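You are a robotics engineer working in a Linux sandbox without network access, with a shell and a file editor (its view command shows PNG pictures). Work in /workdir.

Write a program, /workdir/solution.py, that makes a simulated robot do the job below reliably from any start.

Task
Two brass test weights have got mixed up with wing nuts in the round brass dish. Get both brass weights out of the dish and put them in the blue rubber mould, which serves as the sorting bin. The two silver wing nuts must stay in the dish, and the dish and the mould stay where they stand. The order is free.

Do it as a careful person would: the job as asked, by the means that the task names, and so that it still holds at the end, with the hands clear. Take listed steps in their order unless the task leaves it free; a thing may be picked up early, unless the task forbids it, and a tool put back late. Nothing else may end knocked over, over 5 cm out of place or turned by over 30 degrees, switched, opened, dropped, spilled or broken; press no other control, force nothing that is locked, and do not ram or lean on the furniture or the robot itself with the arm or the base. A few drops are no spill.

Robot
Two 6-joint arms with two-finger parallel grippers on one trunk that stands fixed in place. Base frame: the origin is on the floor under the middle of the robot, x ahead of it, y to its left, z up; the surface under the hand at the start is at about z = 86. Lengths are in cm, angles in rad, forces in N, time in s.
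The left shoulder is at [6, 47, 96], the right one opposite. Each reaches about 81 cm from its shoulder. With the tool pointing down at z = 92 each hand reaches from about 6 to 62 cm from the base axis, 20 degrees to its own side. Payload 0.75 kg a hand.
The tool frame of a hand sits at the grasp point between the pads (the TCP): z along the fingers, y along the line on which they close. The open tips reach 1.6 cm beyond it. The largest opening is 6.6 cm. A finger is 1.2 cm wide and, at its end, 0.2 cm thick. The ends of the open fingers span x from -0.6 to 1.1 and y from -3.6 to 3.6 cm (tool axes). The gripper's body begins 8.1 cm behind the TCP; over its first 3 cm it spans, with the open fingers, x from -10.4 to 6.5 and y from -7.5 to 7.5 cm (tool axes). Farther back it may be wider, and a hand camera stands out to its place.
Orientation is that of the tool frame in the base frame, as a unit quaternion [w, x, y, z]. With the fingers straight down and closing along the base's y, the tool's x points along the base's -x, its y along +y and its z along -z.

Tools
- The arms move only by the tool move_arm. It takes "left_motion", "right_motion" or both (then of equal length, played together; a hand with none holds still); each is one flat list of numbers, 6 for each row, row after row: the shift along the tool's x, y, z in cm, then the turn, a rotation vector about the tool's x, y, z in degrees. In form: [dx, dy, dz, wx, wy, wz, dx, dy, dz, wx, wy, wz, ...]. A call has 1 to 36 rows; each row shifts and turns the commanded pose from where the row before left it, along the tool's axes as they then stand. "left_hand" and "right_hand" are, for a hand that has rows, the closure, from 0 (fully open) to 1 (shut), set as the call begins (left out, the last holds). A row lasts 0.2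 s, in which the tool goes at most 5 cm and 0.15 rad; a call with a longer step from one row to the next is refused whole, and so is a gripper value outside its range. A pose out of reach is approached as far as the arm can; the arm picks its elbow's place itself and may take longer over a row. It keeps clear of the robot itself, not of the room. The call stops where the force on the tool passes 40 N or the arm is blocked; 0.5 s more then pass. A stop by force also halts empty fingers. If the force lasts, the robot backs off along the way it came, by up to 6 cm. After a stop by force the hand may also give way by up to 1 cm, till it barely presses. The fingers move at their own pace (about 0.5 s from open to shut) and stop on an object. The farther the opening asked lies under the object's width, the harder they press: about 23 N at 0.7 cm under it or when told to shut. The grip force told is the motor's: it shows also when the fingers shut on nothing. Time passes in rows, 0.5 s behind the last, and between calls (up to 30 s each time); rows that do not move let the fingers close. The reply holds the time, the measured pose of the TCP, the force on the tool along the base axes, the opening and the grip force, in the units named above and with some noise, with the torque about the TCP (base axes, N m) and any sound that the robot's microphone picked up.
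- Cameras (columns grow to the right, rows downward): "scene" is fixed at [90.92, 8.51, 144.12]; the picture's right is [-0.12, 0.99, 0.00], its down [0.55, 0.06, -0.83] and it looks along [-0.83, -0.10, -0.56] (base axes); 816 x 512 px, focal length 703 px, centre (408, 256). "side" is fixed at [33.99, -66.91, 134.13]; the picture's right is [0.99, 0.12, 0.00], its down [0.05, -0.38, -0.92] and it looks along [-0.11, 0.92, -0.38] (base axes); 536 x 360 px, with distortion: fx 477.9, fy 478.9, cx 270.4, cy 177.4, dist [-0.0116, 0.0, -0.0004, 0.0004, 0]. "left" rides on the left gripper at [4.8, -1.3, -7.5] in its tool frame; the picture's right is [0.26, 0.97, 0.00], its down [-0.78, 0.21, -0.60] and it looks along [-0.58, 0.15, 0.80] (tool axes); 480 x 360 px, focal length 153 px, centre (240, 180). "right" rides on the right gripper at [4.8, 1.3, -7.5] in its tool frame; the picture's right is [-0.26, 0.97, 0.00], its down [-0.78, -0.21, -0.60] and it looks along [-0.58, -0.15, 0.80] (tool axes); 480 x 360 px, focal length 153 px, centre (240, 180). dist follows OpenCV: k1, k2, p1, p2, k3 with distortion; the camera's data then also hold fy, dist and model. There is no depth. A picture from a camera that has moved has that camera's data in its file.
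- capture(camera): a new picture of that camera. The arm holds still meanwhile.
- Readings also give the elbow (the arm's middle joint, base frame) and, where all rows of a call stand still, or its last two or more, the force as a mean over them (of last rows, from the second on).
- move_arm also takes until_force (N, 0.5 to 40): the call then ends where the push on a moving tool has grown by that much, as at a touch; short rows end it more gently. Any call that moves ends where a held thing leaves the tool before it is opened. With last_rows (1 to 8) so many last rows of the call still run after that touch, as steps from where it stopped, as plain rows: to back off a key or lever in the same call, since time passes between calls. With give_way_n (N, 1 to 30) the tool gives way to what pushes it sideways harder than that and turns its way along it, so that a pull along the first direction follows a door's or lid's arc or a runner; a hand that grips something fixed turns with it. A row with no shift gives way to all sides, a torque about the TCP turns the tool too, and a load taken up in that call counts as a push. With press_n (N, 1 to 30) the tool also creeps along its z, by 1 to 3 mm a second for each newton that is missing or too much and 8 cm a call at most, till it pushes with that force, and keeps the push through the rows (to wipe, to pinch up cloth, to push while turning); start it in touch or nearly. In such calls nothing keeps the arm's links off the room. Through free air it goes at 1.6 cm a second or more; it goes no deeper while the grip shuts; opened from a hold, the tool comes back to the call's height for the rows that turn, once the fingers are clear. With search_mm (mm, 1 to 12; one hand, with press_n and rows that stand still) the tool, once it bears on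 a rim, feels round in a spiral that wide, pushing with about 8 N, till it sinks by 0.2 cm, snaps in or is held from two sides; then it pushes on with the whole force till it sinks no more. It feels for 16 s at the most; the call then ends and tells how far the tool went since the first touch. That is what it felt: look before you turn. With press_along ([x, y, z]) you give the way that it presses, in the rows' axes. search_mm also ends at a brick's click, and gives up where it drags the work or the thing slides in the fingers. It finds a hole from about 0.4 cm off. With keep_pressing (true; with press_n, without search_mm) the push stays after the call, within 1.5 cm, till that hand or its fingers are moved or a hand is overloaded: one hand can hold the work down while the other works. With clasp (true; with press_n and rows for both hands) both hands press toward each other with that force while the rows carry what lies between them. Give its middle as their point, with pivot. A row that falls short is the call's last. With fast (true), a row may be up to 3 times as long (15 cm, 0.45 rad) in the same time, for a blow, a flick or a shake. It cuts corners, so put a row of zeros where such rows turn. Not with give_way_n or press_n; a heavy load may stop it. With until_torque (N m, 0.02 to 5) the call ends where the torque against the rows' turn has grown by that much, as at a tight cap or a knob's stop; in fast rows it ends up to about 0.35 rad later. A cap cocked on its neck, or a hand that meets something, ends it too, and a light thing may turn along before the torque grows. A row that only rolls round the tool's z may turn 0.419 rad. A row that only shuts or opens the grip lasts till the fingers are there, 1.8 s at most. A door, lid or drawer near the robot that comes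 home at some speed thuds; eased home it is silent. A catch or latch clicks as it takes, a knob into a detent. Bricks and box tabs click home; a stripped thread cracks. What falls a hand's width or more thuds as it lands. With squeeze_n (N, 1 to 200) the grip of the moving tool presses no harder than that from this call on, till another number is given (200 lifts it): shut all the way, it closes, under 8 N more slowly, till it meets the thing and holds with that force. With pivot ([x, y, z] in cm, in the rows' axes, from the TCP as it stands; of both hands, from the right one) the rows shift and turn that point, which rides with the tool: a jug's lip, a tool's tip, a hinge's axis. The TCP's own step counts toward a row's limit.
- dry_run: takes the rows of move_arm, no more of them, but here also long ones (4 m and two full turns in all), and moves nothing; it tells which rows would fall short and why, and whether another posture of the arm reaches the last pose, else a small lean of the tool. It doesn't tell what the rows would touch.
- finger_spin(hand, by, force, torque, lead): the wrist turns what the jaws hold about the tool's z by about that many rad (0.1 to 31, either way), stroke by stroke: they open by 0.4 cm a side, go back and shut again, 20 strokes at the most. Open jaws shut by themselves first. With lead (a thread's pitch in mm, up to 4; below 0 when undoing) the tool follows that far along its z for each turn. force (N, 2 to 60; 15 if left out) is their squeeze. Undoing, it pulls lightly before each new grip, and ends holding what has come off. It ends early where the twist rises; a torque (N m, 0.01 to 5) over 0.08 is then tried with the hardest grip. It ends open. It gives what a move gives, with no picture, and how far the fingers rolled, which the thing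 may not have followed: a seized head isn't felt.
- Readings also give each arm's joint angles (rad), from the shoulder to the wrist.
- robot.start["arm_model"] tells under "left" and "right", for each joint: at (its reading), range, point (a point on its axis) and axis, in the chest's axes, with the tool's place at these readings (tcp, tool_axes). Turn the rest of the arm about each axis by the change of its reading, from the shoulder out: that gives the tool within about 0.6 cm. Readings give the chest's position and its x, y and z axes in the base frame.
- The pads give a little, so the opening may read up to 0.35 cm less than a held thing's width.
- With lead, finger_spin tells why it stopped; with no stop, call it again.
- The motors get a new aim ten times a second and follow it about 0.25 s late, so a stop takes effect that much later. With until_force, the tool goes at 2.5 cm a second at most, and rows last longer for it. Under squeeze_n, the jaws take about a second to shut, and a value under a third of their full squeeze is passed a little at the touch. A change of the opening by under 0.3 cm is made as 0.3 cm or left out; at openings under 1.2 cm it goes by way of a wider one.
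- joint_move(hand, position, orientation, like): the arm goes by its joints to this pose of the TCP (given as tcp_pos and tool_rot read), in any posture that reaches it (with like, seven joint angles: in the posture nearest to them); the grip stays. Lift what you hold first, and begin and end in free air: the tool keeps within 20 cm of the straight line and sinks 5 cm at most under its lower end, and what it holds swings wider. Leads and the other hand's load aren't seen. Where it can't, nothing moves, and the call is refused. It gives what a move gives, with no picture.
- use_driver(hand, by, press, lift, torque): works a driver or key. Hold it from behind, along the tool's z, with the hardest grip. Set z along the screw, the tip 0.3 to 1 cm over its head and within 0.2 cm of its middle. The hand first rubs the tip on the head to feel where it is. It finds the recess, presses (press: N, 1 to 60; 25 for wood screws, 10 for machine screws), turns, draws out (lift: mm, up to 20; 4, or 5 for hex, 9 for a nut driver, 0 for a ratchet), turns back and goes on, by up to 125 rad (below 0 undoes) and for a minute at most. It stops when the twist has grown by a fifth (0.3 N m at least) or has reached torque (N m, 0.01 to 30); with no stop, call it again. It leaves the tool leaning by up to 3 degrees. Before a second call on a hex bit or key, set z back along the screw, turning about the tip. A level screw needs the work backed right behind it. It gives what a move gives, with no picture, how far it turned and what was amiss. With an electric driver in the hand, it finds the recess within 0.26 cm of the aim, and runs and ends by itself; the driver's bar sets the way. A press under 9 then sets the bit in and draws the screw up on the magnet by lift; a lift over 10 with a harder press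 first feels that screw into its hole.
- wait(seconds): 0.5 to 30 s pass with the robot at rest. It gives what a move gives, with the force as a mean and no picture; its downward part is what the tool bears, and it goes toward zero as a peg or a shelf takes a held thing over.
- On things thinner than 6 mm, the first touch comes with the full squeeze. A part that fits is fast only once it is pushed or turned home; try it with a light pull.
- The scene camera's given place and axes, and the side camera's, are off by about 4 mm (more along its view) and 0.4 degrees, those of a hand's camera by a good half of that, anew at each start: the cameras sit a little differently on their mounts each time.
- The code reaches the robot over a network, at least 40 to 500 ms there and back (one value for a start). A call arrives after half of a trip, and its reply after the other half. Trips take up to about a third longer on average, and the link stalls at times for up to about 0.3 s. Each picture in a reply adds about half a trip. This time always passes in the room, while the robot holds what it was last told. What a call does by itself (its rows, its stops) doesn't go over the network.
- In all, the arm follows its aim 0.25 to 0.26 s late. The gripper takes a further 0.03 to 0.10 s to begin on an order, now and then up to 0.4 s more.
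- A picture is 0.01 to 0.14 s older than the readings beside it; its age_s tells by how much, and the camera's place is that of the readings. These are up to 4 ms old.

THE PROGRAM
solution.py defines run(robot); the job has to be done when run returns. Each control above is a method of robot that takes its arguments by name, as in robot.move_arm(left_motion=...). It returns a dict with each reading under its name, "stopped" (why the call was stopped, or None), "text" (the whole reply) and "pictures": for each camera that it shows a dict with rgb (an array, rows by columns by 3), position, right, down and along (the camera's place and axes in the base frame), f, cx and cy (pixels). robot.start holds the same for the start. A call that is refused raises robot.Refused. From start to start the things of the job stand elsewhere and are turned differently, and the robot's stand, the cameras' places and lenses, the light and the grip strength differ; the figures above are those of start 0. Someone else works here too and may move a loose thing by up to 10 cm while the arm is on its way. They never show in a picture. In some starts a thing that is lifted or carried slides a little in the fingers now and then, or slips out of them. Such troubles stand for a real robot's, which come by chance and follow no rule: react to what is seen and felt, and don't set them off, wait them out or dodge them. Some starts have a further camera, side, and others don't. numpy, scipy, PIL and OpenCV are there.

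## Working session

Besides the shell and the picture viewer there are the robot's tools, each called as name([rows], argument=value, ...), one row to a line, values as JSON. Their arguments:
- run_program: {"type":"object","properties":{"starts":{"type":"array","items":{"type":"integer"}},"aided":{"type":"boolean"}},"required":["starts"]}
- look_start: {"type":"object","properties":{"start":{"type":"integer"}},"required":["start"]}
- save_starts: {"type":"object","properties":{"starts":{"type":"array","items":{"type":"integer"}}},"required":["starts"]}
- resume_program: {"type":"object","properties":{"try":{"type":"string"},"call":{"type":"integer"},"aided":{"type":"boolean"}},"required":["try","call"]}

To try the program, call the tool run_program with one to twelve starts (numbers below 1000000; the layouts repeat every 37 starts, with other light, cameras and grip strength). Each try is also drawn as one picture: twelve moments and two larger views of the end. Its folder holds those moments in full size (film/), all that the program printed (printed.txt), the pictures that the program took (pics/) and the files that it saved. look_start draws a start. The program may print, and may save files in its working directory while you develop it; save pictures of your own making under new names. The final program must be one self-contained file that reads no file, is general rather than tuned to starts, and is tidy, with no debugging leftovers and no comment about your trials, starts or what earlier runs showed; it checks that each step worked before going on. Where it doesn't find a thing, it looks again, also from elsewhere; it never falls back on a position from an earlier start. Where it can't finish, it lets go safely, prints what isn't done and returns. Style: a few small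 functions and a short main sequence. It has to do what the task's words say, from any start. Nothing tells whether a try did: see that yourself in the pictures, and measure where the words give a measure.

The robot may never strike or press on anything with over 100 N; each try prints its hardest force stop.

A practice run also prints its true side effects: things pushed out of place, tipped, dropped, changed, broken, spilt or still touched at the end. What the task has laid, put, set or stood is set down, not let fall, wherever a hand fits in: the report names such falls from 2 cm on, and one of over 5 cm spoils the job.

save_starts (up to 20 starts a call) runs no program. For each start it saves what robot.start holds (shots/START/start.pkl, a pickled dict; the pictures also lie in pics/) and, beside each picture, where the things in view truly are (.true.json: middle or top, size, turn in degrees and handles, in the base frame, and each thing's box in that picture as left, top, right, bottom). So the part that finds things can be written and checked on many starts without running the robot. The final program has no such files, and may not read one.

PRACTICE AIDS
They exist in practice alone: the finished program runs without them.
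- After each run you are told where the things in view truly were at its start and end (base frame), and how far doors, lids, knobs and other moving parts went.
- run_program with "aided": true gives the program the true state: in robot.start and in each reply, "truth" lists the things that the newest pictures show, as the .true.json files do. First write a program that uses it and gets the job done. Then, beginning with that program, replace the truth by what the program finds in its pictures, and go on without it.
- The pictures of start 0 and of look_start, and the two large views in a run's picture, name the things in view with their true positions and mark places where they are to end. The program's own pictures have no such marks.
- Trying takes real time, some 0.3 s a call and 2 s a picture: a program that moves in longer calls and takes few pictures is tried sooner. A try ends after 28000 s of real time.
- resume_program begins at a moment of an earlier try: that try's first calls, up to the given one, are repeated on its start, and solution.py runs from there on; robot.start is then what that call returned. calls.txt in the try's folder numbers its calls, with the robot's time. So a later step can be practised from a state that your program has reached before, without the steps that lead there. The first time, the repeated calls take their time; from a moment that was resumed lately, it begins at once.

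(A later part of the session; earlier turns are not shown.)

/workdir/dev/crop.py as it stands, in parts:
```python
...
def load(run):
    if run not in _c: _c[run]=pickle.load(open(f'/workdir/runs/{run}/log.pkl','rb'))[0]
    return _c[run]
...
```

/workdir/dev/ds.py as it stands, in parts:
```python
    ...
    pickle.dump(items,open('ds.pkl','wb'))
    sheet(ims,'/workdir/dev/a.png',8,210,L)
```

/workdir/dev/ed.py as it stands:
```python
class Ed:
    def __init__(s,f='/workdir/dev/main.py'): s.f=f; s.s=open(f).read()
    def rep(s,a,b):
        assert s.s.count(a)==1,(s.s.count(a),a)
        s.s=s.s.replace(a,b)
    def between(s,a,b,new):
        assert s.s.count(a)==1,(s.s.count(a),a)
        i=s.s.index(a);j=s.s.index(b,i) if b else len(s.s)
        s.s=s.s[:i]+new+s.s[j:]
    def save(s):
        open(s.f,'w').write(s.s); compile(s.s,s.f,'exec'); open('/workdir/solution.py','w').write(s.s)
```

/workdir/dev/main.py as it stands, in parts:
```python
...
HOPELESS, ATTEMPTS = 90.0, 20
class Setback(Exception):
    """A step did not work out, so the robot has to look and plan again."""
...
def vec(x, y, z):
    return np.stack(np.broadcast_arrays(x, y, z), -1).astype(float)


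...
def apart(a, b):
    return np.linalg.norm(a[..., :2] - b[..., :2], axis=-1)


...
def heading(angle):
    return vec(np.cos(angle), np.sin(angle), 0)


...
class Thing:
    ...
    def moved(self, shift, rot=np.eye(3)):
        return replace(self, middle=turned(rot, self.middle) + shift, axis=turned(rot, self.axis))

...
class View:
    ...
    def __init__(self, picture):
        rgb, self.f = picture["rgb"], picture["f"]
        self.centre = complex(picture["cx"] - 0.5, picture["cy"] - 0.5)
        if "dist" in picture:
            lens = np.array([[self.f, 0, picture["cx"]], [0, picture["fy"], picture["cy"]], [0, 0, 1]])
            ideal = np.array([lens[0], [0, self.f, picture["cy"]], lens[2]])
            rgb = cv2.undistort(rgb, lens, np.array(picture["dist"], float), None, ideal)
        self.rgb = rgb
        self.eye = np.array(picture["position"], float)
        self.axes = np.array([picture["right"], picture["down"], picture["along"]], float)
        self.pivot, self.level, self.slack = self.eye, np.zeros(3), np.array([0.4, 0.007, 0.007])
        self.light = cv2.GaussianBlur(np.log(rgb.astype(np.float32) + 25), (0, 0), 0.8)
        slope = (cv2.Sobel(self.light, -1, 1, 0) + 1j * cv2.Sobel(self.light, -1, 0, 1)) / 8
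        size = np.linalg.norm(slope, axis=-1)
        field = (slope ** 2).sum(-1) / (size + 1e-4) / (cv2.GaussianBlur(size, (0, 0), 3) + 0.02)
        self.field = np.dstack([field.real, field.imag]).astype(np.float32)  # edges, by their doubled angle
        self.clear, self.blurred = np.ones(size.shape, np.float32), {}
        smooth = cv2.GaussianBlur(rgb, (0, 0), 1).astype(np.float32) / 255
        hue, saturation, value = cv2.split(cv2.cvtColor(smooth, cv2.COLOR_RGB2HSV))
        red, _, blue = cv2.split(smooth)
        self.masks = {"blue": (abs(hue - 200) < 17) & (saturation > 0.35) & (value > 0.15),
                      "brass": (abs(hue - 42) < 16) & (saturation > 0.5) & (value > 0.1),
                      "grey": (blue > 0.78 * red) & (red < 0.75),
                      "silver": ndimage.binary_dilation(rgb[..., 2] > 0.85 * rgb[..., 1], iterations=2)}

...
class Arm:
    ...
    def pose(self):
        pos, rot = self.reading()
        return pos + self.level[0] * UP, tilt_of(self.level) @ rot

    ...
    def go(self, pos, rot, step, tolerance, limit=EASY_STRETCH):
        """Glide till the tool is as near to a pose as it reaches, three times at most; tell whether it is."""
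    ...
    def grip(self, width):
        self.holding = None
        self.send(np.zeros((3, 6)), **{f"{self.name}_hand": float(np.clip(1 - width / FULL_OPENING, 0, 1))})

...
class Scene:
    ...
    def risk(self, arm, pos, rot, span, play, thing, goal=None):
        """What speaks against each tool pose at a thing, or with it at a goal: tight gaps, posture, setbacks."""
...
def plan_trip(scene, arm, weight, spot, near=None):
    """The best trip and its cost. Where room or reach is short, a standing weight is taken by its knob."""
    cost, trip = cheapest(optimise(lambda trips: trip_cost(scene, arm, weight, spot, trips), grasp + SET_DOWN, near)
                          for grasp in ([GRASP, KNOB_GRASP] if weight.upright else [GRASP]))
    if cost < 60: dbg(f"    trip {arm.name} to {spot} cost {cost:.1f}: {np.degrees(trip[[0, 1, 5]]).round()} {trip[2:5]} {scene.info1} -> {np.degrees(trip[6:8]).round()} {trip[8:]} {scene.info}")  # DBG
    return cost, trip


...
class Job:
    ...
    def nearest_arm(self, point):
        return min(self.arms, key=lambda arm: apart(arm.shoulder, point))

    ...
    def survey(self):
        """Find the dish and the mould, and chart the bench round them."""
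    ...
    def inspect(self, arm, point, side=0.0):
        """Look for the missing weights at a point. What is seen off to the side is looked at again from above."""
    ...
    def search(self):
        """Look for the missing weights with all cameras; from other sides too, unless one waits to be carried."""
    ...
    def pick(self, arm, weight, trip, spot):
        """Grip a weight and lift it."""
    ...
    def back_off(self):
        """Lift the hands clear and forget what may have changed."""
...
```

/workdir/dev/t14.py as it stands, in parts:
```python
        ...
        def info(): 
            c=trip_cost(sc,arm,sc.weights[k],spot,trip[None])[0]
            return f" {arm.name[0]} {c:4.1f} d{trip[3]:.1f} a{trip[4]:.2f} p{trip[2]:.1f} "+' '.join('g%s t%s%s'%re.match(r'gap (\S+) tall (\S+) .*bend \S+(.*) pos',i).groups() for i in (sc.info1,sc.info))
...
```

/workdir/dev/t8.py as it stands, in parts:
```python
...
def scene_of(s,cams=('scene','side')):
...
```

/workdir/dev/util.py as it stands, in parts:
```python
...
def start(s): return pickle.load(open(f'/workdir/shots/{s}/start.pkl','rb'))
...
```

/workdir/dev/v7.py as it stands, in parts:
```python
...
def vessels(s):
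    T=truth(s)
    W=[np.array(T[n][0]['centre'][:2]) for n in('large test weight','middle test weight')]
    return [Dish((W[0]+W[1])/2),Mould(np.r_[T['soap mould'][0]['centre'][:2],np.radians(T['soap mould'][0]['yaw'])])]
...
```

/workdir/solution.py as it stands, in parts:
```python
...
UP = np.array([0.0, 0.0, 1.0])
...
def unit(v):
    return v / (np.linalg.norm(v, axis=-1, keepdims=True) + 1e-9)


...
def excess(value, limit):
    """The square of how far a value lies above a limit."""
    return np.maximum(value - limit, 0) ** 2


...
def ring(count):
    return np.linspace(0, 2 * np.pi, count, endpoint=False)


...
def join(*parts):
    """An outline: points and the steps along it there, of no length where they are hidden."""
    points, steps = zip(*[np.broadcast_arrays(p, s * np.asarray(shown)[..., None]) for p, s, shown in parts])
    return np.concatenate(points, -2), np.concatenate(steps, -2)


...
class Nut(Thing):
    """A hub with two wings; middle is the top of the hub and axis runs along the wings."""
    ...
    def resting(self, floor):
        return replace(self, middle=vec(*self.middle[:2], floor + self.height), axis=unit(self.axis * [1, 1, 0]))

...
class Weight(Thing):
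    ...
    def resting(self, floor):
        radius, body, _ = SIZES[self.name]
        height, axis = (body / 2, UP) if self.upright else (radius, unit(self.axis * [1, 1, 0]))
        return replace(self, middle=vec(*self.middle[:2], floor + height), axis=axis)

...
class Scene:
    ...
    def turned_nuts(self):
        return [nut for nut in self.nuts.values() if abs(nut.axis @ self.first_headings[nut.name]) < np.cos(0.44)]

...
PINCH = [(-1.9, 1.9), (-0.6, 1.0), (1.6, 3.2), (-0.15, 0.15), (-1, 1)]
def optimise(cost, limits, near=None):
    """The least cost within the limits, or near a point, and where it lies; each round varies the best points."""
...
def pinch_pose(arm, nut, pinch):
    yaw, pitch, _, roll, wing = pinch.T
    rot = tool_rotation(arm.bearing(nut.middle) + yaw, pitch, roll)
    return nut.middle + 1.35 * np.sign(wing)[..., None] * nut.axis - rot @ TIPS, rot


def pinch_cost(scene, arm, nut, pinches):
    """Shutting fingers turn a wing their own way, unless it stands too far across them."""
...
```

```bash
cd /workdir; cat > dev/pcrop.py <<'E'
import sys,json,cv2,numpy as np
# pcrop.py run x y cols names...
run,x,y,cols=sys.argv[1],float(sys.argv[2]),float(sys.argv[3]),int(sys.argv[4])
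T=[]
for n in sys.argv[5:]:
    import glob
    f=glob.glob(f'/workdir/runs/{run}/pics/{int(n):03d}_*.png')[0]
    j=json.load(open(f[:-4]+'.json'));im=cv2.imread(f)
    l=np.array([j['right'],j['down'],j['along']])@(np.array([x,y,87.])-j['position'])
    c=np.array([j['cx'],j['cy']])+j['f']*l[:2]/l[2]; r=j['f']*8/l[2]
    S=260;k=S/(2*r)
    t=cv2.warpAffine(im,np.array([[k,0,S/2-k*c[0]],[0,k,S/2-k*c[1]]]),(S,S),flags=cv2.INTER_CUBIC)
    cv2.putText(t,n,(3,16),0,0.55,(0,255,0),2);T.append(t)
while len(T)%cols:T.append(0*T[0])
cv2.imwrite('/workdir/dev/a.png',np.vstack([np.hstack(T[i:i+cols]) for i in range(0,len(T),cols)]))
E
python3 dev/pcrop.py 032_start233 39.7 -17.8 5 8 51 58 71 78 87 100 111 124 189 201 210 222 231 235
```

```text
(no output)
```

View /workdir/dev/a.png

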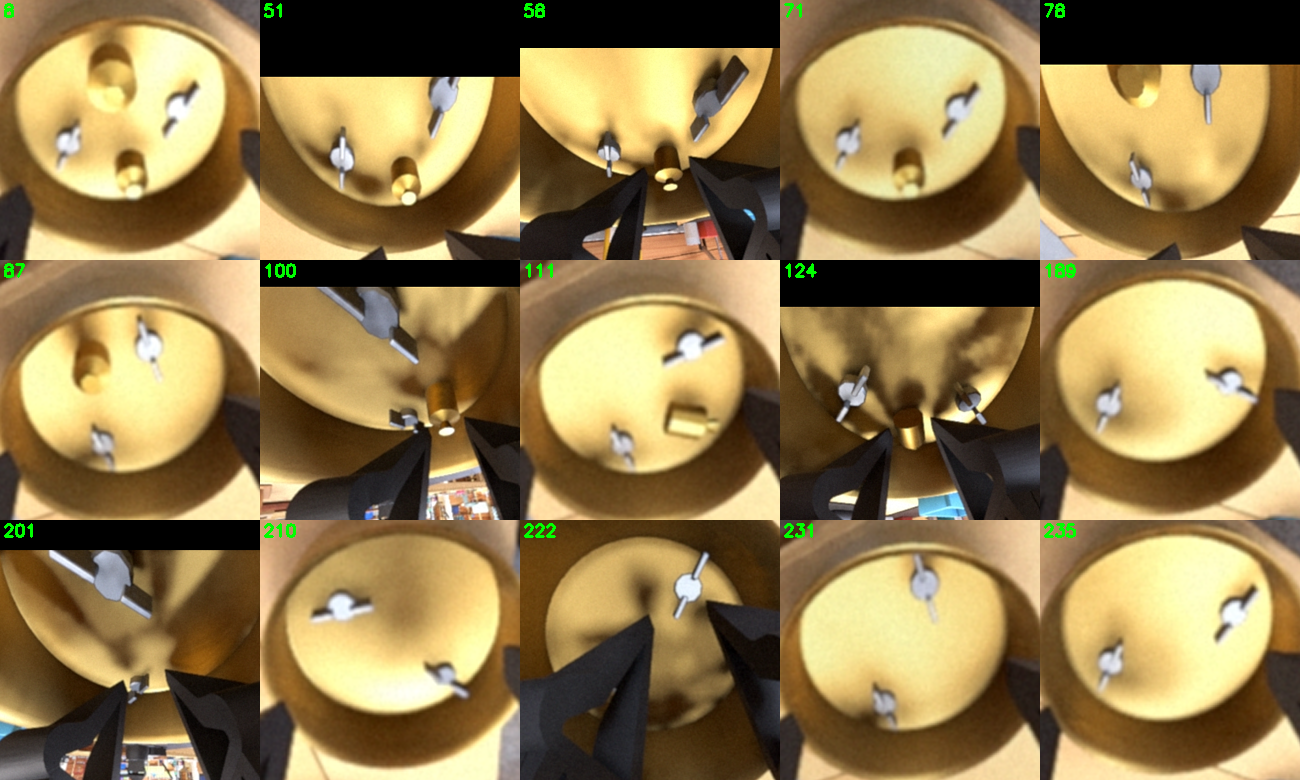

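```bash
cd /workdir/dev; cat harness_nuts.py; echo ------; cat harness_drop.py
```

```text
_check = Job.check_dish
def check(self):
    if not hasattr(self, "teased"):
        self.teased = True
        rnd = np.random.default_rng(int(abs(self.robot.start["left_tcp_pos"][0] * 100 + self.robot.start["right_tcp_pos"][1] * 1000)))
        first = dict(self.scene.first_headings)
        turns = rnd.uniform(0.6, 1.5, 2) * rnd.choice([-1, 1], 2)
        self.scene.first_headings = {k: Rotation.from_rotvec(t * UP).apply(a) for (k, a), t in zip(first.items(), turns)}
        try:
            _check(self)
        finally:
            self.scene.first_headings = first
        r = self.robot.capture(camera=self.nearest_arm(self.scene.vessels[Dish].middle).name)
        print("asked", np.degrees(turns).round(), [(t["centre"], t["yaw"], t.get("tilt")) for t in r["truth"] if "nut" in t["name"]])
    _check(self)
Job.check_dish = check
------


_put = Job.put
def put(self, arm, spot):
    if not hasattr(self, "todo"):
        self.rnd = np.random.default_rng(int(abs(self.robot.start["left_tcp_pos"][0] * 100 + self.robot.start["right_tcp_pos"][1] * 1000)))
        self.todo = [["dish"], ["dish"], ["bench"], ["dish", "dish"], ["rim"]][self.rnd.integers(5)]
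    if not self.todo:
        return _put(self, arm, spot)
    sc, rnd, place = self.scene, self.rnd, self.todo.pop()
    pos, rot = arm.pose()
    dish, mould = sc.vessels[Dish].middle, sc.vessels[Mould].middle
    goal = {"dish": 0.4 * dish + 0.6 * pos, "rim": dish + 7 * unit(mould - dish), "bench": dish + 9.5 * unit(mould - dish)}[place]
    rot = Rotation.from_rotvec(0.5 * heading(rnd.uniform(0, 6.28))).as_matrix() @ rot
    arm.go(vec(*goal[:2], 96), rot, 1.5, 1.0)
    arm.grip(arm.width + 1.5)
    raise Setback("HARNESS dropped it over the " + place)
Job.put = put
```

```bash
cd /workdir/dev; cat > harness_knock.py <<'E'


class Proxy:
    def __init__(s, r): s.r, s.truth = r, None
    def __getattr__(s, k): return getattr(s.r, k)
    def capture(s, **k):
        rep = s.r.capture(**k); s.truth = rep.get("truth"); return rep

def run(robot):
    robot = Proxy(robot); REC = []
    job = Job(robot); sc = job.scene
    rnd = np.random.default_rng(int(abs(robot.start["left_tcp_pos"][0] * 100 + robot.start["right_tcp_pos"][1] * 1000)))
    global find_nuts
    _fn = find_nuts
    def find_nuts(view, dish):
        found = _fn(view, dish)
        REC.append(("nuts", [(n.middle, n.axis, n.score) for n in found], dish.middle, robot.truth))
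        return found
    job.survey()
    arm = job.nearest_arm(sc.vessels[Dish].middle)
    try:
        for i in range(70):
            try:
                sc.weights, sc.failed_poses = {}, sc.failed_poses[-2:]
                job.inspect(arm, sc.vessels[Dish].middle)
                if not sc.weights: job.search()
                REC.append(("weights", [(w.name, w.middle, w.axis) for w in sc.weights.values()]))
                if not sc.weights: break
                plans = [(*plan_trip(sc, arm, w, None), w) for w in sc.weights.values()]
                cost, trip, w = min(plans, key=lambda p: p[0] + rnd.uniform(0, 6))
                if cost > 90: break
                job.pick(arm, w, trip, None)
                pos, rot = arm.pose()
                dish = sc.vessels[Dish].middle
                nut = list(sc.nuts.values())[rnd.integers(len(sc.nuts))]
                while True:
                    goal = nut.middle + rnd.uniform(1.5, 3.2) * heading(rnd.uniform(0, 6.28))
                    if apart(goal, dish) < 4: break
                rot = Rotation.from_rotvec(rnd.uniform(0, 0.25) * heading(rnd.uniform(0, 6.28))).as_matrix() @ rot
                arm.go(vec(*goal[:2], rnd.uniform(92.5, 94.5)) - rot @ arm.holding.middle, rot, 1.5, 0.7)
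                REC.append(("drop", w.name, arm.holding.moved(*arm.pose()).middle - dish))
                arm.grip(arm.width + 1.5)
                raise Setback("dropped")
            except Setback as e:
                REC.append(("setback", str(e), arm.pose()[0] - sc.vessels[Dish].middle))
                job.back_off()
    finally:
        pickle.dump(REC, open("rec.pkl", "wb"))
    print("rounds", i)
E
cat main.py harness_knock.py > ../solution.py
```

```text
(no output)
```

run_program(starts=[203,206,207,209,210,230], aided=true)

```text
start 203: the program ran to its end; ended at 2169 s after 1343 calls; force stops 0; side effects: wing nuts was pushed out of place; brass sieve was pushed out of place; picture: runs/033_start203/film.png
truly, at the start (base frame, cm): middle test weight middle [40.3, -11.4, 88.0], turned -3.0 degrees; soap mould middle [38.3, 1.2, 88.5], turned -30.0 degrees; large test weight middle [35.1, -15.2, 88.2], turned -3.0 degrees; wing nut middle [35.3, -10.7, 87.2], turned -3.0 degrees; brass dish middle [37.7, -13.3, 88.9], turned -3.0 degrees; wing nut middle [40.1, -15.9, 87.2], turned -3.0 degrees; diesel injector middle [45.7, 24.4, 92.5], turned -3.0 degrees; workshop rag middle [41.1, -36.1, 86.1], its own corners [[33.4, -45.1, 86.1], [48.1, -45.2, 86.1], [48.4, -27.5, 86.1], [33.7, -27.5, 86.2]], 100% lying open; diesel injector middle [45.9, 28.4, 92.5], turned -3.0 degrees; diesel injector middle [46.1, 32.4, 92.5], turned -3.0 degrees; injector rack middle [46.0, 30.4, 88.0], turned -3.0 degrees; blow booth door middle [61.8, -39.6, 97.7], turned to 0.0 degrees (shut 0.0, open 105.0); diesel injector middle [46.3, 36.4, 92.5], turned -3.0 degrees; vice crank middle [24.8, -58.7, 94.3], turned to 0.0 degrees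 (shut 0.0, open 360.0); bench vice jaw middle [36.2, -59.3, 94.3], slid to 0.0 (shut 0.0, open 5.6)
truly, at the end (base frame, cm): middle test weight middle [47.3, -11.1, 87.5], turned -164.0 degrees; soap mould middle [38.3, 1.2, 88.5], turned -30.0 degrees; large test weight middle [42.2, -16.5, 87.7], turned 145.0 degrees; brass dish middle [44.2, -12.9, 88.9], turned -8.0 degrees; wing nut middle [40.4, -9.2, 87.2], turned 37.0 degrees; wing nut middle [44.6, -18.4, 87.2], turned 0.0 degrees; diesel injector middle [46.1, 32.4, 92.5], turned -3.0 degrees; diesel injector middle [46.3, 36.4, 92.5], turned -3.0 degrees; diesel injector middle [45.9, 28.4, 92.5], turned -3.0 degrees; diesel injector middle [45.7, 24.4, 92.5], turned -3.0 degrees; workshop rag middle [41.1, -36.1, 86.1], its own corners [[33.4, -45.1, 86.1], [48.1, -45.2, 86.1], [48.4, -27.5, 86.1], [33.7, -27.5, 86.2]], 100% lying open; injector rack middle [46.0, 30.4, 88.0], turned -3.0 degrees; battery charger switch middle [68.8, -14.8, 90.5], turned to -0.0 degrees (shut 0.0, open 70.0); rusty pipe nipple middle [45.9, 50.2, 87.3], turned 87.0 degrees; blow booth door middle [61.8, -39.6, 97.7], turned to 0.0 degrees (shut 0.0, open 105.0); rusty coach bolt middle [45.6, 55.9, 86.9], turned 87.0 degrees
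truly, parts that move: blow booth door turns from 0 (shut) to 105 (open) degrees: 0 at the start, 0 to 0 on the way, 0 at the end; vice crank turns from 0 (shut) to 360 (open) degrees: 0 at the start, 0 to 0 on the way, 0 at the end; bench vice jaw slides from 0 (shut) to 56 (open) mm: 0 at the start, 0 to 0 on the way, 0 at the end; battery charger switch turns from 0 (shut) to 70 (open) degrees: -0 at the start, -0 to -0 on the way, -0 at the end
rounds 69

start 206: the program ran to its end; ended at 2584 s after 1445 calls; force stops 0; side effects: wing nuts tipped; wing nuts tipped; wing nuts was pushed out of place; wing nuts was pushed out of place; picture: runs/033_start206/film.png
truly, at the start (base frame, cm): middle test weight middle [39.4, -8.3, 88.0], turned 1.0 degrees; soap mould middle [40.6, 3.0, 88.5], turned -180.0 degrees; large test weight middle [34.5, -12.4, 88.2], turned 1.0 degrees; brass dish middle [36.9, -10.4, 88.9], turned 1.0 degrees; wing nut middle [39.5, -12.8, 87.2], turned 1.0 degrees; wing nut middle [34.3, -7.9, 87.2], turned 1.0 degrees; workshop rag middle [43.3, -32.9, 86.1], its own corners [[36.3, -42.4, 86.1], [51.0, -41.4, 86.1], [50.1, -23.8, 86.1], [35.4, -24.8, 86.2]], 100% lying open; diesel injector middle [43.7, 27.8, 92.5], turned 1.0 degrees; diesel injector middle [43.6, 31.8, 92.5], turned 1.0 degrees; diesel injector middle [43.5, 35.8, 92.5], turned 1.0 degrees; injector rack middle [43.6, 33.8, 88.0], turned 1.0 degrees; blow booth door middle [64.3, -34.9, 97.7], turned to 0.0 degrees (shut 0.0, open 105.0); diesel injector middle [43.5, 39.8, 92.5], turned 1.0 degrees; vice crank middle [28.7, -56.6, 94.3], turned to 0.0 degrees (shut 0.0, open 360.0); bench vice jaw middle [40.1, -56.3, 94.3],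 slid to 0.0 (shut 0.0, open 5.6); battery charger switch middle [69.5, -9.6, 90.5], turned to -0.0 degrees (shut 0.0, open 70.0)
truly, at the end (base frame, cm): middle test weight middle [39.8, -9.5, 87.5], turned 29.0 degrees; soap mould middle [40.6, 3.0, 88.5], turned -180.0 degrees; large test weight middle [41.3, -6.1, 87.7], turned -170.0 degrees; brass dish middle [41.5, -10.3, 88.9], turned 14.0 degrees; wing nut middle [37.9, -6.7, 87.0], turned 38.0 degrees; wing nut middle [46.2, -8.8, 87.0], turned -76.0 degrees; diesel injector middle [43.6, 31.8, 92.5], turned 1.0 degrees; diesel injector middle [43.5, 35.8, 92.5], turned 1.0 degrees; diesel injector middle [43.7, 27.8, 92.5], turned 1.0 degrees; diesel injector middle [43.5, 39.8, 92.5], turned 1.0 degrees; workshop rag middle [43.3, -32.9, 86.1], its own corners [[36.3, -42.4, 86.1], [51.0, -41.4, 86.1], [50.1, -23.8, 86.1], [35.4, -24.8, 86.2]], 100% lying open; injector rack middle [43.6, 33.8, 88.0], turned 1.0 degrees; battery charger switch middle [69.5, -9.6, 90.5], turned to -0.0 degrees (shut 0.0, open 70.0); rusty pipe nipple middle [42.1, 53.6, 87.3], turned 91.0 degrees; blow booth door middle [64.3, -34.9, 97.7], turned to 0.0 degrees (shut 0.0, open 105.0); rusty coach bolt middle [41.4, 59.3, 86.9], turned 91.0 degrees
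truly, parts that move: blow booth door turns from 0 (shut) to 105 (open) degrees: 0 at the start, 0 to 0 on the way, 0 at the end; vice crank turns from 0 (shut) to 360 (open) degrees: 0 at the start, 0 to 0 on the way, 0 at the end; bench vice jaw slides from 0 (shut) to 56 (open) mm: 0 at the start, 0 to 0 on the way, 0 at the end; battery charger switch turns from 0 (shut) to 70 (open) degrees: -0 at the start, -0 to -0 on the way, -0 at the end
rounds 69

start 207: the program ran to its end; ended at 2572 s after 1503 calls; force stops 0; side effects: wing nuts tipped; wing nuts was pushed out of place; wing nuts was pushed out of place; picture: runs/033_start207/film.png
truly, at the start (base frame, cm): middle test weight middle [50.2, -23.6, 88.0], turned -2.0 degrees; soap mould middle [45.9, -8.3, 88.5], turned 91.0 degrees; large test weight middle [45.0, -27.4, 88.2], turned -2.0 degrees; diesel injector middle [42.9, 12.7, 92.5], turned -2.0 degrees; diesel injector middle [43.1, 16.7, 92.5], turned -2.0 degrees; diesel injector middle [43.2, 20.7, 92.5], turned -2.0 degrees; injector rack middle [43.1, 18.7, 88.0], turned -2.0 degrees; diesel injector middle [43.4, 24.7, 92.5], turned -2.0 degrees; wing nut middle [45.2, -22.9, 87.2], turned -2.0 degrees; brass dish middle [47.6, -25.5, 88.9], turned -2.0 degrees; workshop rag middle [38.6, -47.8, 86.1], its own corners [[31.0, -56.9, 86.1], [45.7, -56.9, 86.1], [45.9, -39.2, 86.1], [31.2, -39.2, 86.2]], 100% lying open; wing nut middle [50.0, -28.1, 87.2], turned -2.0 degrees; injector tester pump lever middle [69.0, 9.6, 109.9], turned to -0.0 degrees (shut 0.0, open 40.0); blow booth door middle [59.4, -51.2, 97.7], turned to 0.0 degrees (shut 0.0, open 105.0)
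truly, at the end (base frame, cm): middle test weight middle [54.9, -24.8, 87.5], turned 2.0 degrees; soap mould middle [45.9, -8.3, 88.5], turned 91.0 degrees; large test weight middle [46.9, -25.9, 87.7], turned -120.0 degrees; brass dish middle [50.6, -23.6, 88.9], turned -6.0 degrees; wing nut middle [53.2, -26.3, 87.2], turned -103.0 degrees; wing nut middle [53.5, -20.4, 87.2], turned 148.0 degrees; battery charger switch middle [66.2, -26.3, 90.5], turned to -0.0 degrees (shut 0.0, open 70.0); diesel injector middle [43.4, 24.7, 92.5], turned -2.0 degrees; diesel injector middle [43.2, 20.7, 92.5], turned -2.0 degrees; blow booth door middle [59.4, -51.2, 97.7], turned to 0.0 degrees (shut 0.0, open 105.0); rusty pipe nipple middle [43.0, 38.5, 87.3], turned 88.0 degrees; diesel injector middle [43.1, 16.7, 92.5], turned -2.0 degrees; rusty coach bolt middle [42.6, 44.2, 86.9], turned 88.0 degrees; diesel injector middle [42.9, 12.7, 92.5], turned -2.0 degrees; injector rack middle [43.1, 18.7, 88.0], turned -2.0 degrees; workshop rag middle [38.6, -47.8, 86.1], its own corners [[31.0, -56.9, 86.1], [45.7, -56.9, 86.1], [45.9, -39.2, 86.1], [31.2, -39.2, 86.2]], 100% lying open
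truly, parts that move: injector tester pump lever turns from 0 (shut) to 40 (open) degrees: -0 at the start, -0 to -0 on the way, -0 at the end; blow booth door turns from 0 (shut) to 105 (open) degrees: 0 at the start, 0 to 0 on the way, 0 at the end; vice crank turns from 0 (shut) to 360 (open) degrees: 0 at the start, 0 to 0 on the way, 0 at the end; battery charger switch turns from 0 (shut) to 70 (open) degrees: -0 at the start, -0 to -0 on the way, -0 at the end
rounds 69

start 209: the program ran to its end; ended at 2189 s after 1497 calls; force stops 0; side effects: wing nuts was pushed out of place; wing nuts was pushed out of place; picture: runs/033_start209/film.png
truly, at the start (base frame, cm): middle test weight middle [46.3, 8.0, 88.0], turned 6.0 degrees; soap mould middle [48.1, 22.1, 88.5], turned 176.0 degrees; large test weight middle [41.7, 3.5, 88.2], turned 6.0 degrees; diesel injector middle [42.2, 33.3, 92.5], turned 6.0 degrees; diesel injector middle [41.8, 37.3, 92.5], turned 6.0 degrees; diesel injector middle [41.4, 41.2, 92.5], turned 6.0 degrees; wing nut middle [41.3, 8.0, 87.2], turned 6.0 degrees; brass dish middle [44.0, 5.7, 88.9], turned 6.0 degrees; diesel injector middle [41.0, 45.2, 92.5], turned 6.0 degrees; injector rack middle [41.6, 39.3, 88.0], turned 6.0 degrees; wing nut middle [46.7, 3.5, 87.2], turned 6.0 degrees; injector tester pump lever middle [68.5, 33.9, 109.9], turned to -0.0 degrees (shut 0.0, open 40.0); workshop rag middle [46.6, -27.2, 86.1], its own corners [[40.3, -37.3, 86.1], [54.9, -35.2, 86.1], [52.6, -17.7, 86.1], [38.0, -19.8, 86.2]], 100% lying open; rusty pipe nipple middle [38.6, 58.8, 87.3], turned 96.0 degrees; pressure pipe union middle [73.1, 39.9, 108.0], turned to 85.0 degrees (shut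 0.0, open 85.0)
truly, at the end (base frame, cm): middle test weight middle [42.9, 7.3, 87.5], turned 110.0 degrees; soap mould middle [48.1, 22.1, 88.5], turned 176.0 degrees; large test weight middle [43.0, 0.6, 87.7], turned -130.0 degrees; brass dish middle [44.6, 2.8, 88.9], turned 4.0 degrees; wing nut middle [40.8, 5.6, 87.2], turned -176.0 degrees; wing nut middle [49.5, 0.4, 87.2], turned 74.0 degrees; vice crank middle [33.8, -52.0, 94.3], turned to 0.0 degrees (shut 0.0, open 360.0); diesel injector middle [42.2, 33.3, 92.5], turned 6.0 degrees; bench vice jaw middle [45.2, -50.9, 94.3], slid to 0.0 (shut 0.0, open 5.6); battery charger switch middle [70.9, -2.0, 90.5], turned to -0.0 degrees (shut 0.0, open 70.0); workshop rag middle [46.6, -27.2, 86.1], its own corners [[40.3, -37.3, 86.1], [54.9, -35.2, 86.1], [52.6, -17.7, 86.1], [38.0, -19.8, 86.2]], 100% lying open; diesel injector middle [41.8, 37.3, 92.5], turned 6.0 degrees; injector rack middle [41.6, 39.3, 88.0], turned 6.0 degrees; diesel injector middle [41.4, 41.2, 92.5], turned 6.0 degrees; injector tester pump lever middle [68.5, 33.9, 109.9], turned to -0.0 degrees (shut 0.0, open 40.0); diesel injector middle [41.0, 45.2, 92.5], turned 6.0 degrees
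truly, parts that move: injector tester pump lever turns from 0 (shut) to 40 (open) degrees: -0 at the start, -0 to -0 on the way, -0 at the end; pressure pipe union turns from 0 (shut) to 85 (open) degrees: 85 at the start, 85 to 85 on the way, 85 at the end; vice crank turns from 0 (shut) to 360 (open) degrees: 0 at the start, 0 to 0 on the way, 0 at the end; bench vice jaw slides from 0 (shut) to 56 (open) mm: 0 at the start, 0 to 0 on the way, 0 at the end; battery charger switch turns from 0 (shut) to 70 (open) degrees: -0 at the start, -0 to -0 on the way, -0 at the end; blow booth door turns from 0 (shut) to 105 (open) degrees: 0 at the start, 0 to 0 on the way, 0 at the end
rounds 69

start 210: the program ran to its end; ended at 2148 s after 1403 calls; force stops 0; side effects: wing nuts tipped; wing nuts tipped; wing nuts was pushed out of place; wing nuts was pushed out of place; picture: runs/033_start210/film.png
truly, at the start (base frame, cm): middle test weight middle [47.3, 3.5, 88.0], turned 2.0 degrees; soap mould middle [47.1, 18.2, 88.5], turned 145.0 degrees; large test weight middle [42.5, -0.7, 88.2], turned 2.0 degrees; diesel injector middle [44.8, 29.2, 92.5], turned 2.0 degrees; diesel injector middle [44.7, 33.2, 92.5], turned 2.0 degrees; diesel injector middle [44.5, 37.2, 92.5], turned 2.0 degrees; diesel injector middle [44.3, 41.2, 92.5], turned 2.0 degrees; injector rack middle [44.6, 35.2, 88.0], turned 2.0 degrees; wing nut middle [42.3, 3.8, 87.2], turned 2.0 degrees; brass dish middle [44.9, 1.4, 88.9], turned 2.0 degrees; wing nut middle [47.5, -1.0, 87.2], turned 2.0 degrees; injector tester pump lever middle [71.1, 28.2, 109.9], turned to -0.0 degrees (shut 0.0, open 40.0); rusty pipe nipple middle [42.8, 54.9, 87.3],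 turned 92.0 degrees; workshop rag middle [45.4, -31.5, 86.1], its own corners [[38.6, -41.1, 86.1], [53.3, -39.9, 86.1], [52.0, -22.3, 86.1], [37.3, -23.5, 86.2]], 100% lying open; rusty coach bolt middle [42.0, 60.6, 86.9], turned 92.0 degrees; pressure pipe union middle [76.0, 33.9, 108.0], turned to 85.0 degrees (shut 0.0, open 85.0)
truly, at the end (base frame, cm): middle test weight middle [40.5, 1.9, 87.5], turned -44.0 degrees; soap mould middle [47.1, 18.2, 88.5], turned 145.0 degrees; large test weight middle [40.9, -1.3, 87.9], turned 77.0 degrees; brass dish middle [44.9, -0.5, 88.9], turned 0.0 degrees; wing nut middle [46.0, -5.4, 87.0], turned -177.0 degrees; wing nut middle [49.8, 0.7, 87.0], turned 109.0 degrees; vice crank middle [31.2, -55.4, 94.3], turned to 0.0 degrees (shut 0.0, open 360.0); workshop rag middle [45.4, -31.5, 86.1], its own corners [[38.6, -41.1, 86.1], [53.3, -39.9, 86.1], [52.0, -22.3, 86.1], [37.3, -23.5, 86.2]], 100% lying open; diesel injector middle [44.8, 29.2, 92.5], turned 2.0 degrees; bench vice jaw middle [42.6, -55.0, 94.3], slid to 0.0 (shut 0.0, open 5.6); battery charger switch middle [71.2, -7.8, 90.5], turned to -0.0 degrees (shut 0.0, open 70.0); diesel injector middle [44.7, 33.2, 92.5], turned 2.0 degrees; injector rack middle [44.6, 35.2, 88.0], turned 2.0 degrees; diesel injector middle [44.5, 37.2, 92.5], turned 2.0 degrees; diesel injector middle [44.3, 41.2, 92.5], turned 2.0 degrees; injector tester pump lever middle [71.1, 28.2, 109.9], turned to -0.0 degrees (shut 0.0, open 40.0)
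truly, parts that move: injector tester pump lever turns from 0 (shut) to 40 (open) degrees: -0 at the start, -0 to -0 on the way, -0 at the end; pressure pipe union turns from 0 (shut) to 85 (open) degrees: 85 at the start, 85 to 85 on the way, 85 at the end; vice crank turns from 0 (shut) to 360 (open) degrees: 0 at the start, 0 to 0 on the way, 0 at the end; bench vice jaw slides from 0 (shut) to 56 (open) mm: 0 at the start, 0 to 0 on the way, 0 at the end; blow booth door turns from 0 (shut) to 105 (open) degrees: 0 at the start, 0 to 0 on the way, 0 at the end; battery charger switch turns from 0 (shut) to 70 (open) degrees: -0 at the start, -0 to -0 on the way, -0 at the end
rounds 69

start 230: the program ran to its end; ended at 1429 s after 853 calls; force stops 0; side effects: wing nuts was pushed out of place; picture: runs/033_start230/film.png
truly, at the start (base frame, cm): middle test weight middle [38.1, -10.0, 88.0], turned 6.0 degrees; soap mould middle [31.2, 9.9, 88.5], turned 64.0 degrees; large test weight middle [33.6, -14.5, 88.2], turned 6.0 degrees; diesel injector middle [37.6, 26.1, 92.5], turned 6.0 degrees; brass dish middle [35.9, -12.2, 88.9], turned 6.0 degrees; diesel injector middle [37.2, 30.1, 92.5], turned 6.0 degrees; wing nut middle [38.6, -14.5, 87.2], turned 6.0 degrees; wing nut middle [33.1, -10.0, 87.2], turned 6.0 degrees; diesel injector middle [36.8, 34.1, 92.5], turned 6.0 degrees; injector rack middle [37.0, 32.1, 88.0], turned 6.0 degrees; workshop rag middle [42.1, -34.4, 86.1], its own corners [[35.8, -44.4, 86.1], [50.4, -42.3, 86.1], [48.1, -24.8, 86.1], [33.5, -26.9, 86.2]], 100% lying open; diesel injector middle [36.4, 38.1, 92.5], turned 6.0 degrees; blow booth door middle [63.1, -34.7, 97.7], turned to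 0.0 degrees (shut 0.0, open 105.0); injector tester pump lever middle [63.9, 26.9, 109.9], turned to -0.0 degrees (shut 0.0, open 40.0); vice crank middle [29.4, -59.1, 94.3], turned to 0.0 degrees (shut 0.0, open 360.0); bench vice jaw middle [40.7, -58.0, 94.3], slid to 0.0 (shut 0.0, open 5.6)
truly, at the end (base frame, cm): middle test weight middle [37.5, -17.1, 87.5], turned 152.0 degrees; soap mould middle [31.2, 9.9, 88.5], turned 64.0 degrees; large test weight middle [34.4, -13.2, 87.7], turned -121.0 degrees; wing nut middle [31.7, -9.1, 87.2], turned -134.0 degrees; brass dish middle [33.6, -13.8, 88.9], turned 6.0 degrees; wing nut middle [33.3, -19.0, 87.2], turned -9.0 degrees; diesel injector middle [36.8, 34.1, 92.5], turned 6.0 degrees; diesel injector middle [36.4, 38.1, 92.5], turned 6.0 degrees; diesel injector middle [37.2, 30.1, 92.5], turned 6.0 degrees; diesel injector middle [37.6, 26.1, 92.5], turned 6.0 degrees; injector rack middle [37.0, 32.1, 88.0], turned 6.0 degrees; rusty pipe nipple middle [34.0, 51.7, 87.3], turned 96.0 degrees; workshop rag middle [42.1, -34.4, 86.1], its own corners [[35.8, -44.4, 86.1], [50.4, -42.3, 86.1], [48.1, -24.8, 86.1], [33.5, -26.9, 86.2]], 100% lying open; rusty coach bolt middle [32.8, 57.3, 86.9], turned 96.0 degrees; rusty hinge strap middle [32.7, 63.8, 86.4], turned 96.0 degrees; injector tester pump lever middle [63.9, 26.9, 109.9], turned to -0.0 degrees (shut 0.0, open 40.0)
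truly, parts that move: blow booth door turns from 0 (shut) to 105 (open) degrees: 0 at the start, 0 to 0 on the way, 0 at the end; injector tester pump lever turns from 0 (shut) to 40 (open) degrees: -0 at the start, -0 to -0 on the way, -0 at the end; vice crank turns from 0 (shut) to 360 (open) degrees: 0 at the start, 0 to 0 on the way, 0 at the end; bench vice jaw slides from 0 (shut) to 56 (open) mm: 0 at the start, 0 to 0 on the way, 0 at the end; battery charger switch turns from 0 (shut) to 70 (open) degrees: -0 at the start, -0 to -0 on the way, -0 at the end
rounds 69
```

```bash
cd /workdir; cp dev/final_v1.py solution.py; python3 - <<'E'
import pickle,glob
f=sorted(glob.glob('/workdir/runs/033_*/rec.pkl'));print(f)
R=pickle.load(open(f[0],'rb'))
print([t for t in R[0][3] if 'nut' in t['name']])
E
```

```text
['/workdir/runs/033_start203/rec.pkl', '/workdir/runs/033_start206/rec.pkl', '/workdir/runs/033_start207/rec.pkl', '/workdir/runs/033_start209/rec.pkl', '/workdir/runs/033_start210/rec.pkl', '/workdir/runs/033_start230/rec.pkl']
[{'name': 'wing nut', 'centre': [40.1, -15.9, 87.2], 'size': [3.5, 1.6, 1.7], 'yaw': -3.0, 'tilt': 0, 'foot_top_z': [86.4, 88.1]}, {'name': 'wing nut', 'centre': [35.3, -10.7, 87.2], 'size': [3.5, 1.6, 1.7], 'yaw': -3.0, 'tilt': 0, 'foot_top_z': [86.4, 88.1]}]
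```

```bash
cd /workdir; cat > dev/t31.py <<'E'
import pickle,glob,numpy as np
def wrap(a): return (a+180)%360-180
EV=[];drops=0;ERR=[];tips=0;allturn=[]
for f in sorted(glob.glob('/workdir/runs/033_*/rec.pkl')):
    R=pickle.load(open(f,'rb'));prev=None;drop=None;hand=None
    for r in R:
        if r[0]=='drop': drop=r;drops+=1
        if r[0]=='setback': hand=r[2]
        if r[0]!='nuts':continue
        T=r[3];nuts=[t for t in T if t['name']=='wing nut'];dish=[t for t in T if 'dish' in t['name']]
        if len(nuts)<2 or not dish: continue
        D=np.array(dish[0]['centre'][:2]);W={t['name'][0]:np.array(t['centre'][:2])-D for t in T if 'test weight' in t['name']}
        cur=[dict(p=np.array(t['centre'][:2])-D,yaw=t['yaw'],tilt=t['tilt']) for t in nuts]
        for c in cur:
            c['seen']=None
            for m,a,s in r[1]:
                if np.linalg.norm(m[:2]-r[2][:2]-c['p'])<1.2:
                    c['seen']=(m[:2]-r[2][:2],a[:2])
                    if c['tilt']<10: ERR.append((np.linalg.norm(c['seen'][0]-c['p']),abs(wrap(2*(np.degrees(np.arctan2(a[1],a[0]))-c['yaw']))/2)))
        if prev:
            if sum(np.linalg.norm(a['p']-b['p']) for a,b in zip(prev,cur))>sum(np.linalg.norm(a['p']-b['p']) for a,b in zip(prev,cur[::-1])): cur=cur[::-1]
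            for a,b in zip(prev,cur):
                if a['tilt']<10 and b['tilt']>30: tips+=1
                if a['tilt']<10 and b['tilt']<10:
                    t=wrap(b['yaw']-a['yaw'])
                    if abs(t)>25: EV.append(dict(t=t,a=a,b=b,drop=drop and drop[2][:2],hand=hand[:2] if hand is not None else None,w=drop and W.get('l' if drop[1]=='large' else 'm')))
        prev=cur;drop=None
if __name__=='__main__':
    ERR=np.array(ERR);print('drops',drops,'tips',tips,'events',len(EV),'err pct',np.percentile(ERR,[50,90,99,100],axis=0).round(2).tolist(),(ERR[:,1]>25).sum(),len(ERR))
    print(np.histogram([abs(e['t']) for e in EV],[25,45,60,75,90,105,120,135,155,180])[0])
    cr=lambda a,b:a[0]*b[1]-a[1]*b[0]
    for e in sorted(EV,key=lambda e:abs(e['t'])):
        if abs(e['t'])<50: continue
        a=np.array([np.cos(np.radians(e['a']['yaw'])),np.sin(np.radians(e['a']['yaw']))]);d=e['b']['p']-e['a']['p'];s=np.sign(e['t'])
        f=lambda q:'  -  ' if q is None else f"{s*cr(a,d)*np.sign(a@(q-e['a']['p'])):5.2f}"
        print(f"{abs(e['t']):4.0f} r {np.linalg.norm(e['a']['p']):.1f}->{np.linalg.norm(e['b']['p']):.1f} d {np.linalg.norm(d):.1f} mid {f(np.zeros(2))} drop {f(e['drop'])} w {f(e['w'])}")
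E
python3 dev/t31.py
```

```text
drops 290 tips 11 events 44 err pct [[0.23, 3.28], [0.41, 10.02], [0.69, 16.8], [1.11, 46.1]] 1 736
[29  5  4  1  1  1  1  1  1]
  50 r 5.0->5.0 d 0.0 mid  0.00 drop  0.00 w -0.00
  50 r 5.2->4.9 d 0.6 mid -0.36 drop -0.36 w -0.36
  53 r 5.2->5.1 d 2.1 mid -1.10 drop -1.10 w -1.10
  58 r 3.5->3.2 d 0.8 mid -0.81 drop -0.81 w -0.81
  65 r 3.5->4.1 d 1.6 mid  0.49 drop -0.49 w -0.49
  70 r 4.2->1.4 d 2.9 mid -0.36 drop -0.36 w -0.36
  72 r 4.0->5.1 d 1.6 mid -0.36 drop -0.36 w -0.36
  74 r 4.0->5.2 d 1.6 mid  0.69 drop  0.69 w  0.69
  82 r 3.5->5.1 d 1.7 mid  0.36 drop  0.36 w  0.36
  90 r 5.2->5.0 d 4.5 mid -2.74 drop -2.74 w -2.74
 112 r 1.9->3.8 d 3.7 mid  1.56 drop  1.56 w -1.56
 121 r 2.4->3.8 d 1.8 mid -1.83 drop   -   w   -  
 138 r 3.6->5.2 d 1.6 mid -0.57 drop -0.57 w -0.57
 164 r 4.1->4.5 d 1.0 mid -0.90 drop -0.90 w -0.90
```

```bash
cd /workdir/dev; python3 - <<'E'
from ed import Ed
e=Ed()
e.rep('''    def hull(self):
        foot = self.hub * heading(ring(8)) - self.height * UP
''','''    def turn_to(self, axis):
        """The shortest turn that lays the wings along an axis."""
        return np.angle((axis @ self.axis + 1j * axis @ np.cross(UP, self.axis)) ** 2) / 2

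    def hull(self):
        foot = self.hub * heading(ring(8)) - self.height * UP
''')
e.rep('''if abs(nut.axis @ self.first_headings[nut.name]) < np.cos(0.44)]''','''if abs(nut.turn_to(self.first_headings[nut.name])) > 0.44]''')
e.rep('''    turn, rest = (np.arcsin(abs(rot[..., 1] @ unit(axis))) for axis in (nut.axis, scene.first_headings[nut.name]))
''','''    turn, wanted = nut.turn_to(np.cross(rot[..., 1], UP)), nut.turn_to(scene.first_headings[nut.name])
''')
e.rep('''+ (3.2 - opening) ** 2 + 15 * rest + 300 * excess(turn, 0.6))''','''+ (3.2 - opening) ** 2 + 30 * abs(turn - np.clip(wanted, -0.62, 0.62)))''')
e.save()
E
cp final_v1.py ../solution.py; python3 build.py; head -30 t27.py
```

```text
/workdir/dev/clean.py 1368 lines
long fn outline 28
from t8 import *
import re
from multiprocessing import Pool
def one(s):
    sc,arms=scene_of(s,('scene',));d=sc.vessels[Dish];spot=sc.handover_spot(arms)
    near=min(arms,key=lambda a:apart(a.shoulder,d.middle))
    o=f'{s:2d} r{apart(near.shoulder,d.middle):.0f}'
    rng=np.random.default_rng(s);W=dict(sc.weights);n=0
    while n<10:
        k=rng.choice(list(W))
        w=Weight(k,W[k].middle+vec(*rng.normal(size=2)*2.2,0),heading(rng.uniform(0,6.28))).resting(d.floor)
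        if d.outside(w.hull()).max()>-0.3 or min(t.gap(w.hull()).min() for t in sc.nuts.values())<0 or min(w.gap(t.hull()).min() for t in sc.nuts.values())<0: continue
        n+=1;sc.weights={k:w}
        c,trip,arm=min([(*plan_trip(sc,a,w,spot),a) for a in arms],key=lambda r:r[0])
        trip_cost(sc,arm,w,spot,trip[None]);pos,rot,span=grasp_pose(arm,w,trip)
        rel=(w.middle-d.middle);b=near.bearing(d.middle)
        o+=f"\n   {k} ({rel@heading(b):4.1f},{rel@heading(b+1.57):4.1f}) ax{np.degrees(np.arctan2(w.axis[1],w.axis[0])-b)%360:4.0f} {arm.name[0]}{c:4.0f} mis{np.degrees(np.arcsin(abs(rot[:,1]@w.axis))):3.0f} {np.degrees(trip[[0,1,5]]).round()} {trip[2:5]} {sc.info1.split('pos')[0]}"
    return o
if __name__=='__main__': print(*Pool(2).map(one,list(map(int,sys.argv[1:]))),sep='\n')
```

```bash
cd /workdir/dev; python3 - <<'E'
from ed import Ed
e=Ed()
e.rep('''+ (3.2 - opening) ** 2 + 30 * abs(turn - np.clip(wanted, -0.62, 0.62)))''','''+ (3.2 - opening) ** 2
            + 20 * abs(turn - np.clip(wanted, -0.7, 0.7)) + 300 * excess(abs(turn), 0.6))''')
e.save()
E
cp final_v1.py ../solution.py; cat > t32.py <<'E'
from t8 import *
from t31 import EV
from multiprocessing import Pool
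def one(args):
    s,evs=args
    sc,arms=scene_of(s,('scene',));d=sc.vessels[Dish];sc.weights={};out=[]
    arm=min(arms,key=lambda a:apart(a.shoulder,d.middle))
    for p,y0,y1 in evs:
        nut=Nut('one nut',d.middle+vec(*p,0),heading(np.radians(y1))).resting(d.floor)
        sc.first_headings={'one nut':heading(np.radians(y0))};sc.nuts={'one nut':nut}
        o=f"{s} r{np.hypot(*p):.1f} want {np.degrees(nut.turn_to(sc.first_headings['one nut'])):.0f}:"
        for k in range(5):
            if not sc.turned_nuts(): break
            c,pinch=optimise(lambda q:pinch_cost(sc,arm,nut,q),PINCH);pinch_cost(sc,arm,nut,pinch[None])
            pos,rot=pinch_pose(arm,nut,pinch);t=nut.turn_to(np.cross(rot[:,1],UP))
            o+=f" {np.degrees(t):.0f}(c{c:.0f} g{sc.info.split()[1]})"
            if c>30: o+=' NO';break
            ax=Rotation.from_rotvec(t*UP).apply(nut.axis)
            nut=replace(nut,middle=nut.middle+1.0*np.sign(pinch[4])*(nut.axis-ax),axis=ax);sc.nuts={'one nut':nut}
        out.append(o)
    return '\n'.join(out)
if __name__=='__main__':
    E=[(e['b']['p'],e['a']['yaw'],e['b']['yaw']) for e in EV if np.hypot(*e['a']['p'])<4.4]
    jobs=[(23,[((-2.87,3.92),-14,62)]+E[0::3]),(11,E[1::3]),(30,E[2::3])]
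    print(*Pool(3).map(one,jobs),sep='\n')
E
python3 t32.py
```

```text
23 r4.9 want -76: -37(c24 g-0.22) -35(c7 g0.37)
23 r5.4 want -29: -35(c23 g-0.05)
23 r5.2 want -39: -36(c28 g-0.33)
23 r4.1 want 65: 36(c7 g0.89) 26(c3 g0.58)
23 r5.2 want -74: -37(c14 g0.16) -37(c3 g0.70)
23 r5.1 want -82: -36(c28 g-0.06) -38(c11 g0.22)
23 r1.4 want 70: 33(c5 g1.08) 33(c4 g1.25)
11 r4.7 want -34: -34(c9 g0.07)
11 r4.1 want 35: 34(c7 g0.25)
11 r4.5 want 16:
11 r4.7 want -38: -37(c4 g0.68)
11 r3.8 want 59: 35(c8 g0.42)
11 r3.7 want -47: -36(c5 g0.66)
30 r5.1 want 72: -29(c41 g-0.11) NO
30 r3.2 want -58: -33(c9 g0.53)
30 r3.8 want 68: 36(c11 g0.40) 32(c5 g0.86)
30 r3.9 want 33: 33(c2 g0.81)
30 r4.7 want 31: 31(c11 g0.10)
30 r5.2 want -42: -41(c40 g-0.31) NO
```

```bash
cd /workdir/dev; python3 - <<'E'
from ed import Ed
e=Ed()
e.between('''    turn, wanted = nut.turn_to(np.cross''','''def plan_pinch''','''    wanted = nut.turn_to(scene.first_headings[nut.name])
    gain = np.sign(wanted) * nut.turn_to(np.cross(rot[..., 1], UP))
    return (scene.risk(arm, pos, rot, opening, 0, replace(nut, name="wing")) + 0.2 * yaw ** 2 + (pitch / 0.6) ** 2
            + (roll / 0.2) ** 2 + (3.2 - opening) ** 2
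            + 20 * abs(gain - min(abs(wanted), 0.6)) + 300 * excess(gain, 0.6) + HOPELESS * (gain < 0.15))


''')
e.rep('''    if cost > HOPELESS / 3:
        raise Setback("no arm can turn''','''    if cost > HOPELESS / 2:
        raise Setback("no arm can turn''')
e.save()
E
python3 t32.py; python3 build.py; cat main.py harness_nuts.py > ../solution.py
```

```text
23 r4.9 want -76: -25(c23 g-0.21) -34(c8 g0.13)
23 r5.4 want -29: -35(c23 g-0.05)
23 r5.2 want -39: -34(c27 g-0.32)
23 r4.1 want 65: 34(c5 g0.72) 28(c4 g0.61)
23 r5.2 want -74: -34(c11 g-0.01) -34(c3 g0.79)
23 r5.1 want -82: -34(c26 g-0.04) -31(c10 g0.17)
23 r1.4 want 70: 33(c3 g1.08) 33(c3 g1.25)
11 r4.7 want -34: -34(c9 g0.07)
11 r4.1 want 35: 34(c7 g0.25)
11 r4.5 want 16:
11 r4.7 want -38: -34(c4 g0.85)
11 r3.8 want 59: 34(c6 g0.41)
11 r3.7 want -47: -32(c4 g0.71)
30 r5.1 want 72: 36(c38 g-0.39) NO
30 r3.2 want -58: -33(c7 g0.53)
30 r3.8 want 68: 34(c9 g0.31) 34(c4 g0.87)
30 r3.9 want 33: 33(c2 g0.81)
30 r4.7 want 31: 18(c11 g0.19)
30 r5.2 want -42: -41(c42 g-0.31) NO
/workdir/dev/clean.py 1370 lines
long fn outline 28
```

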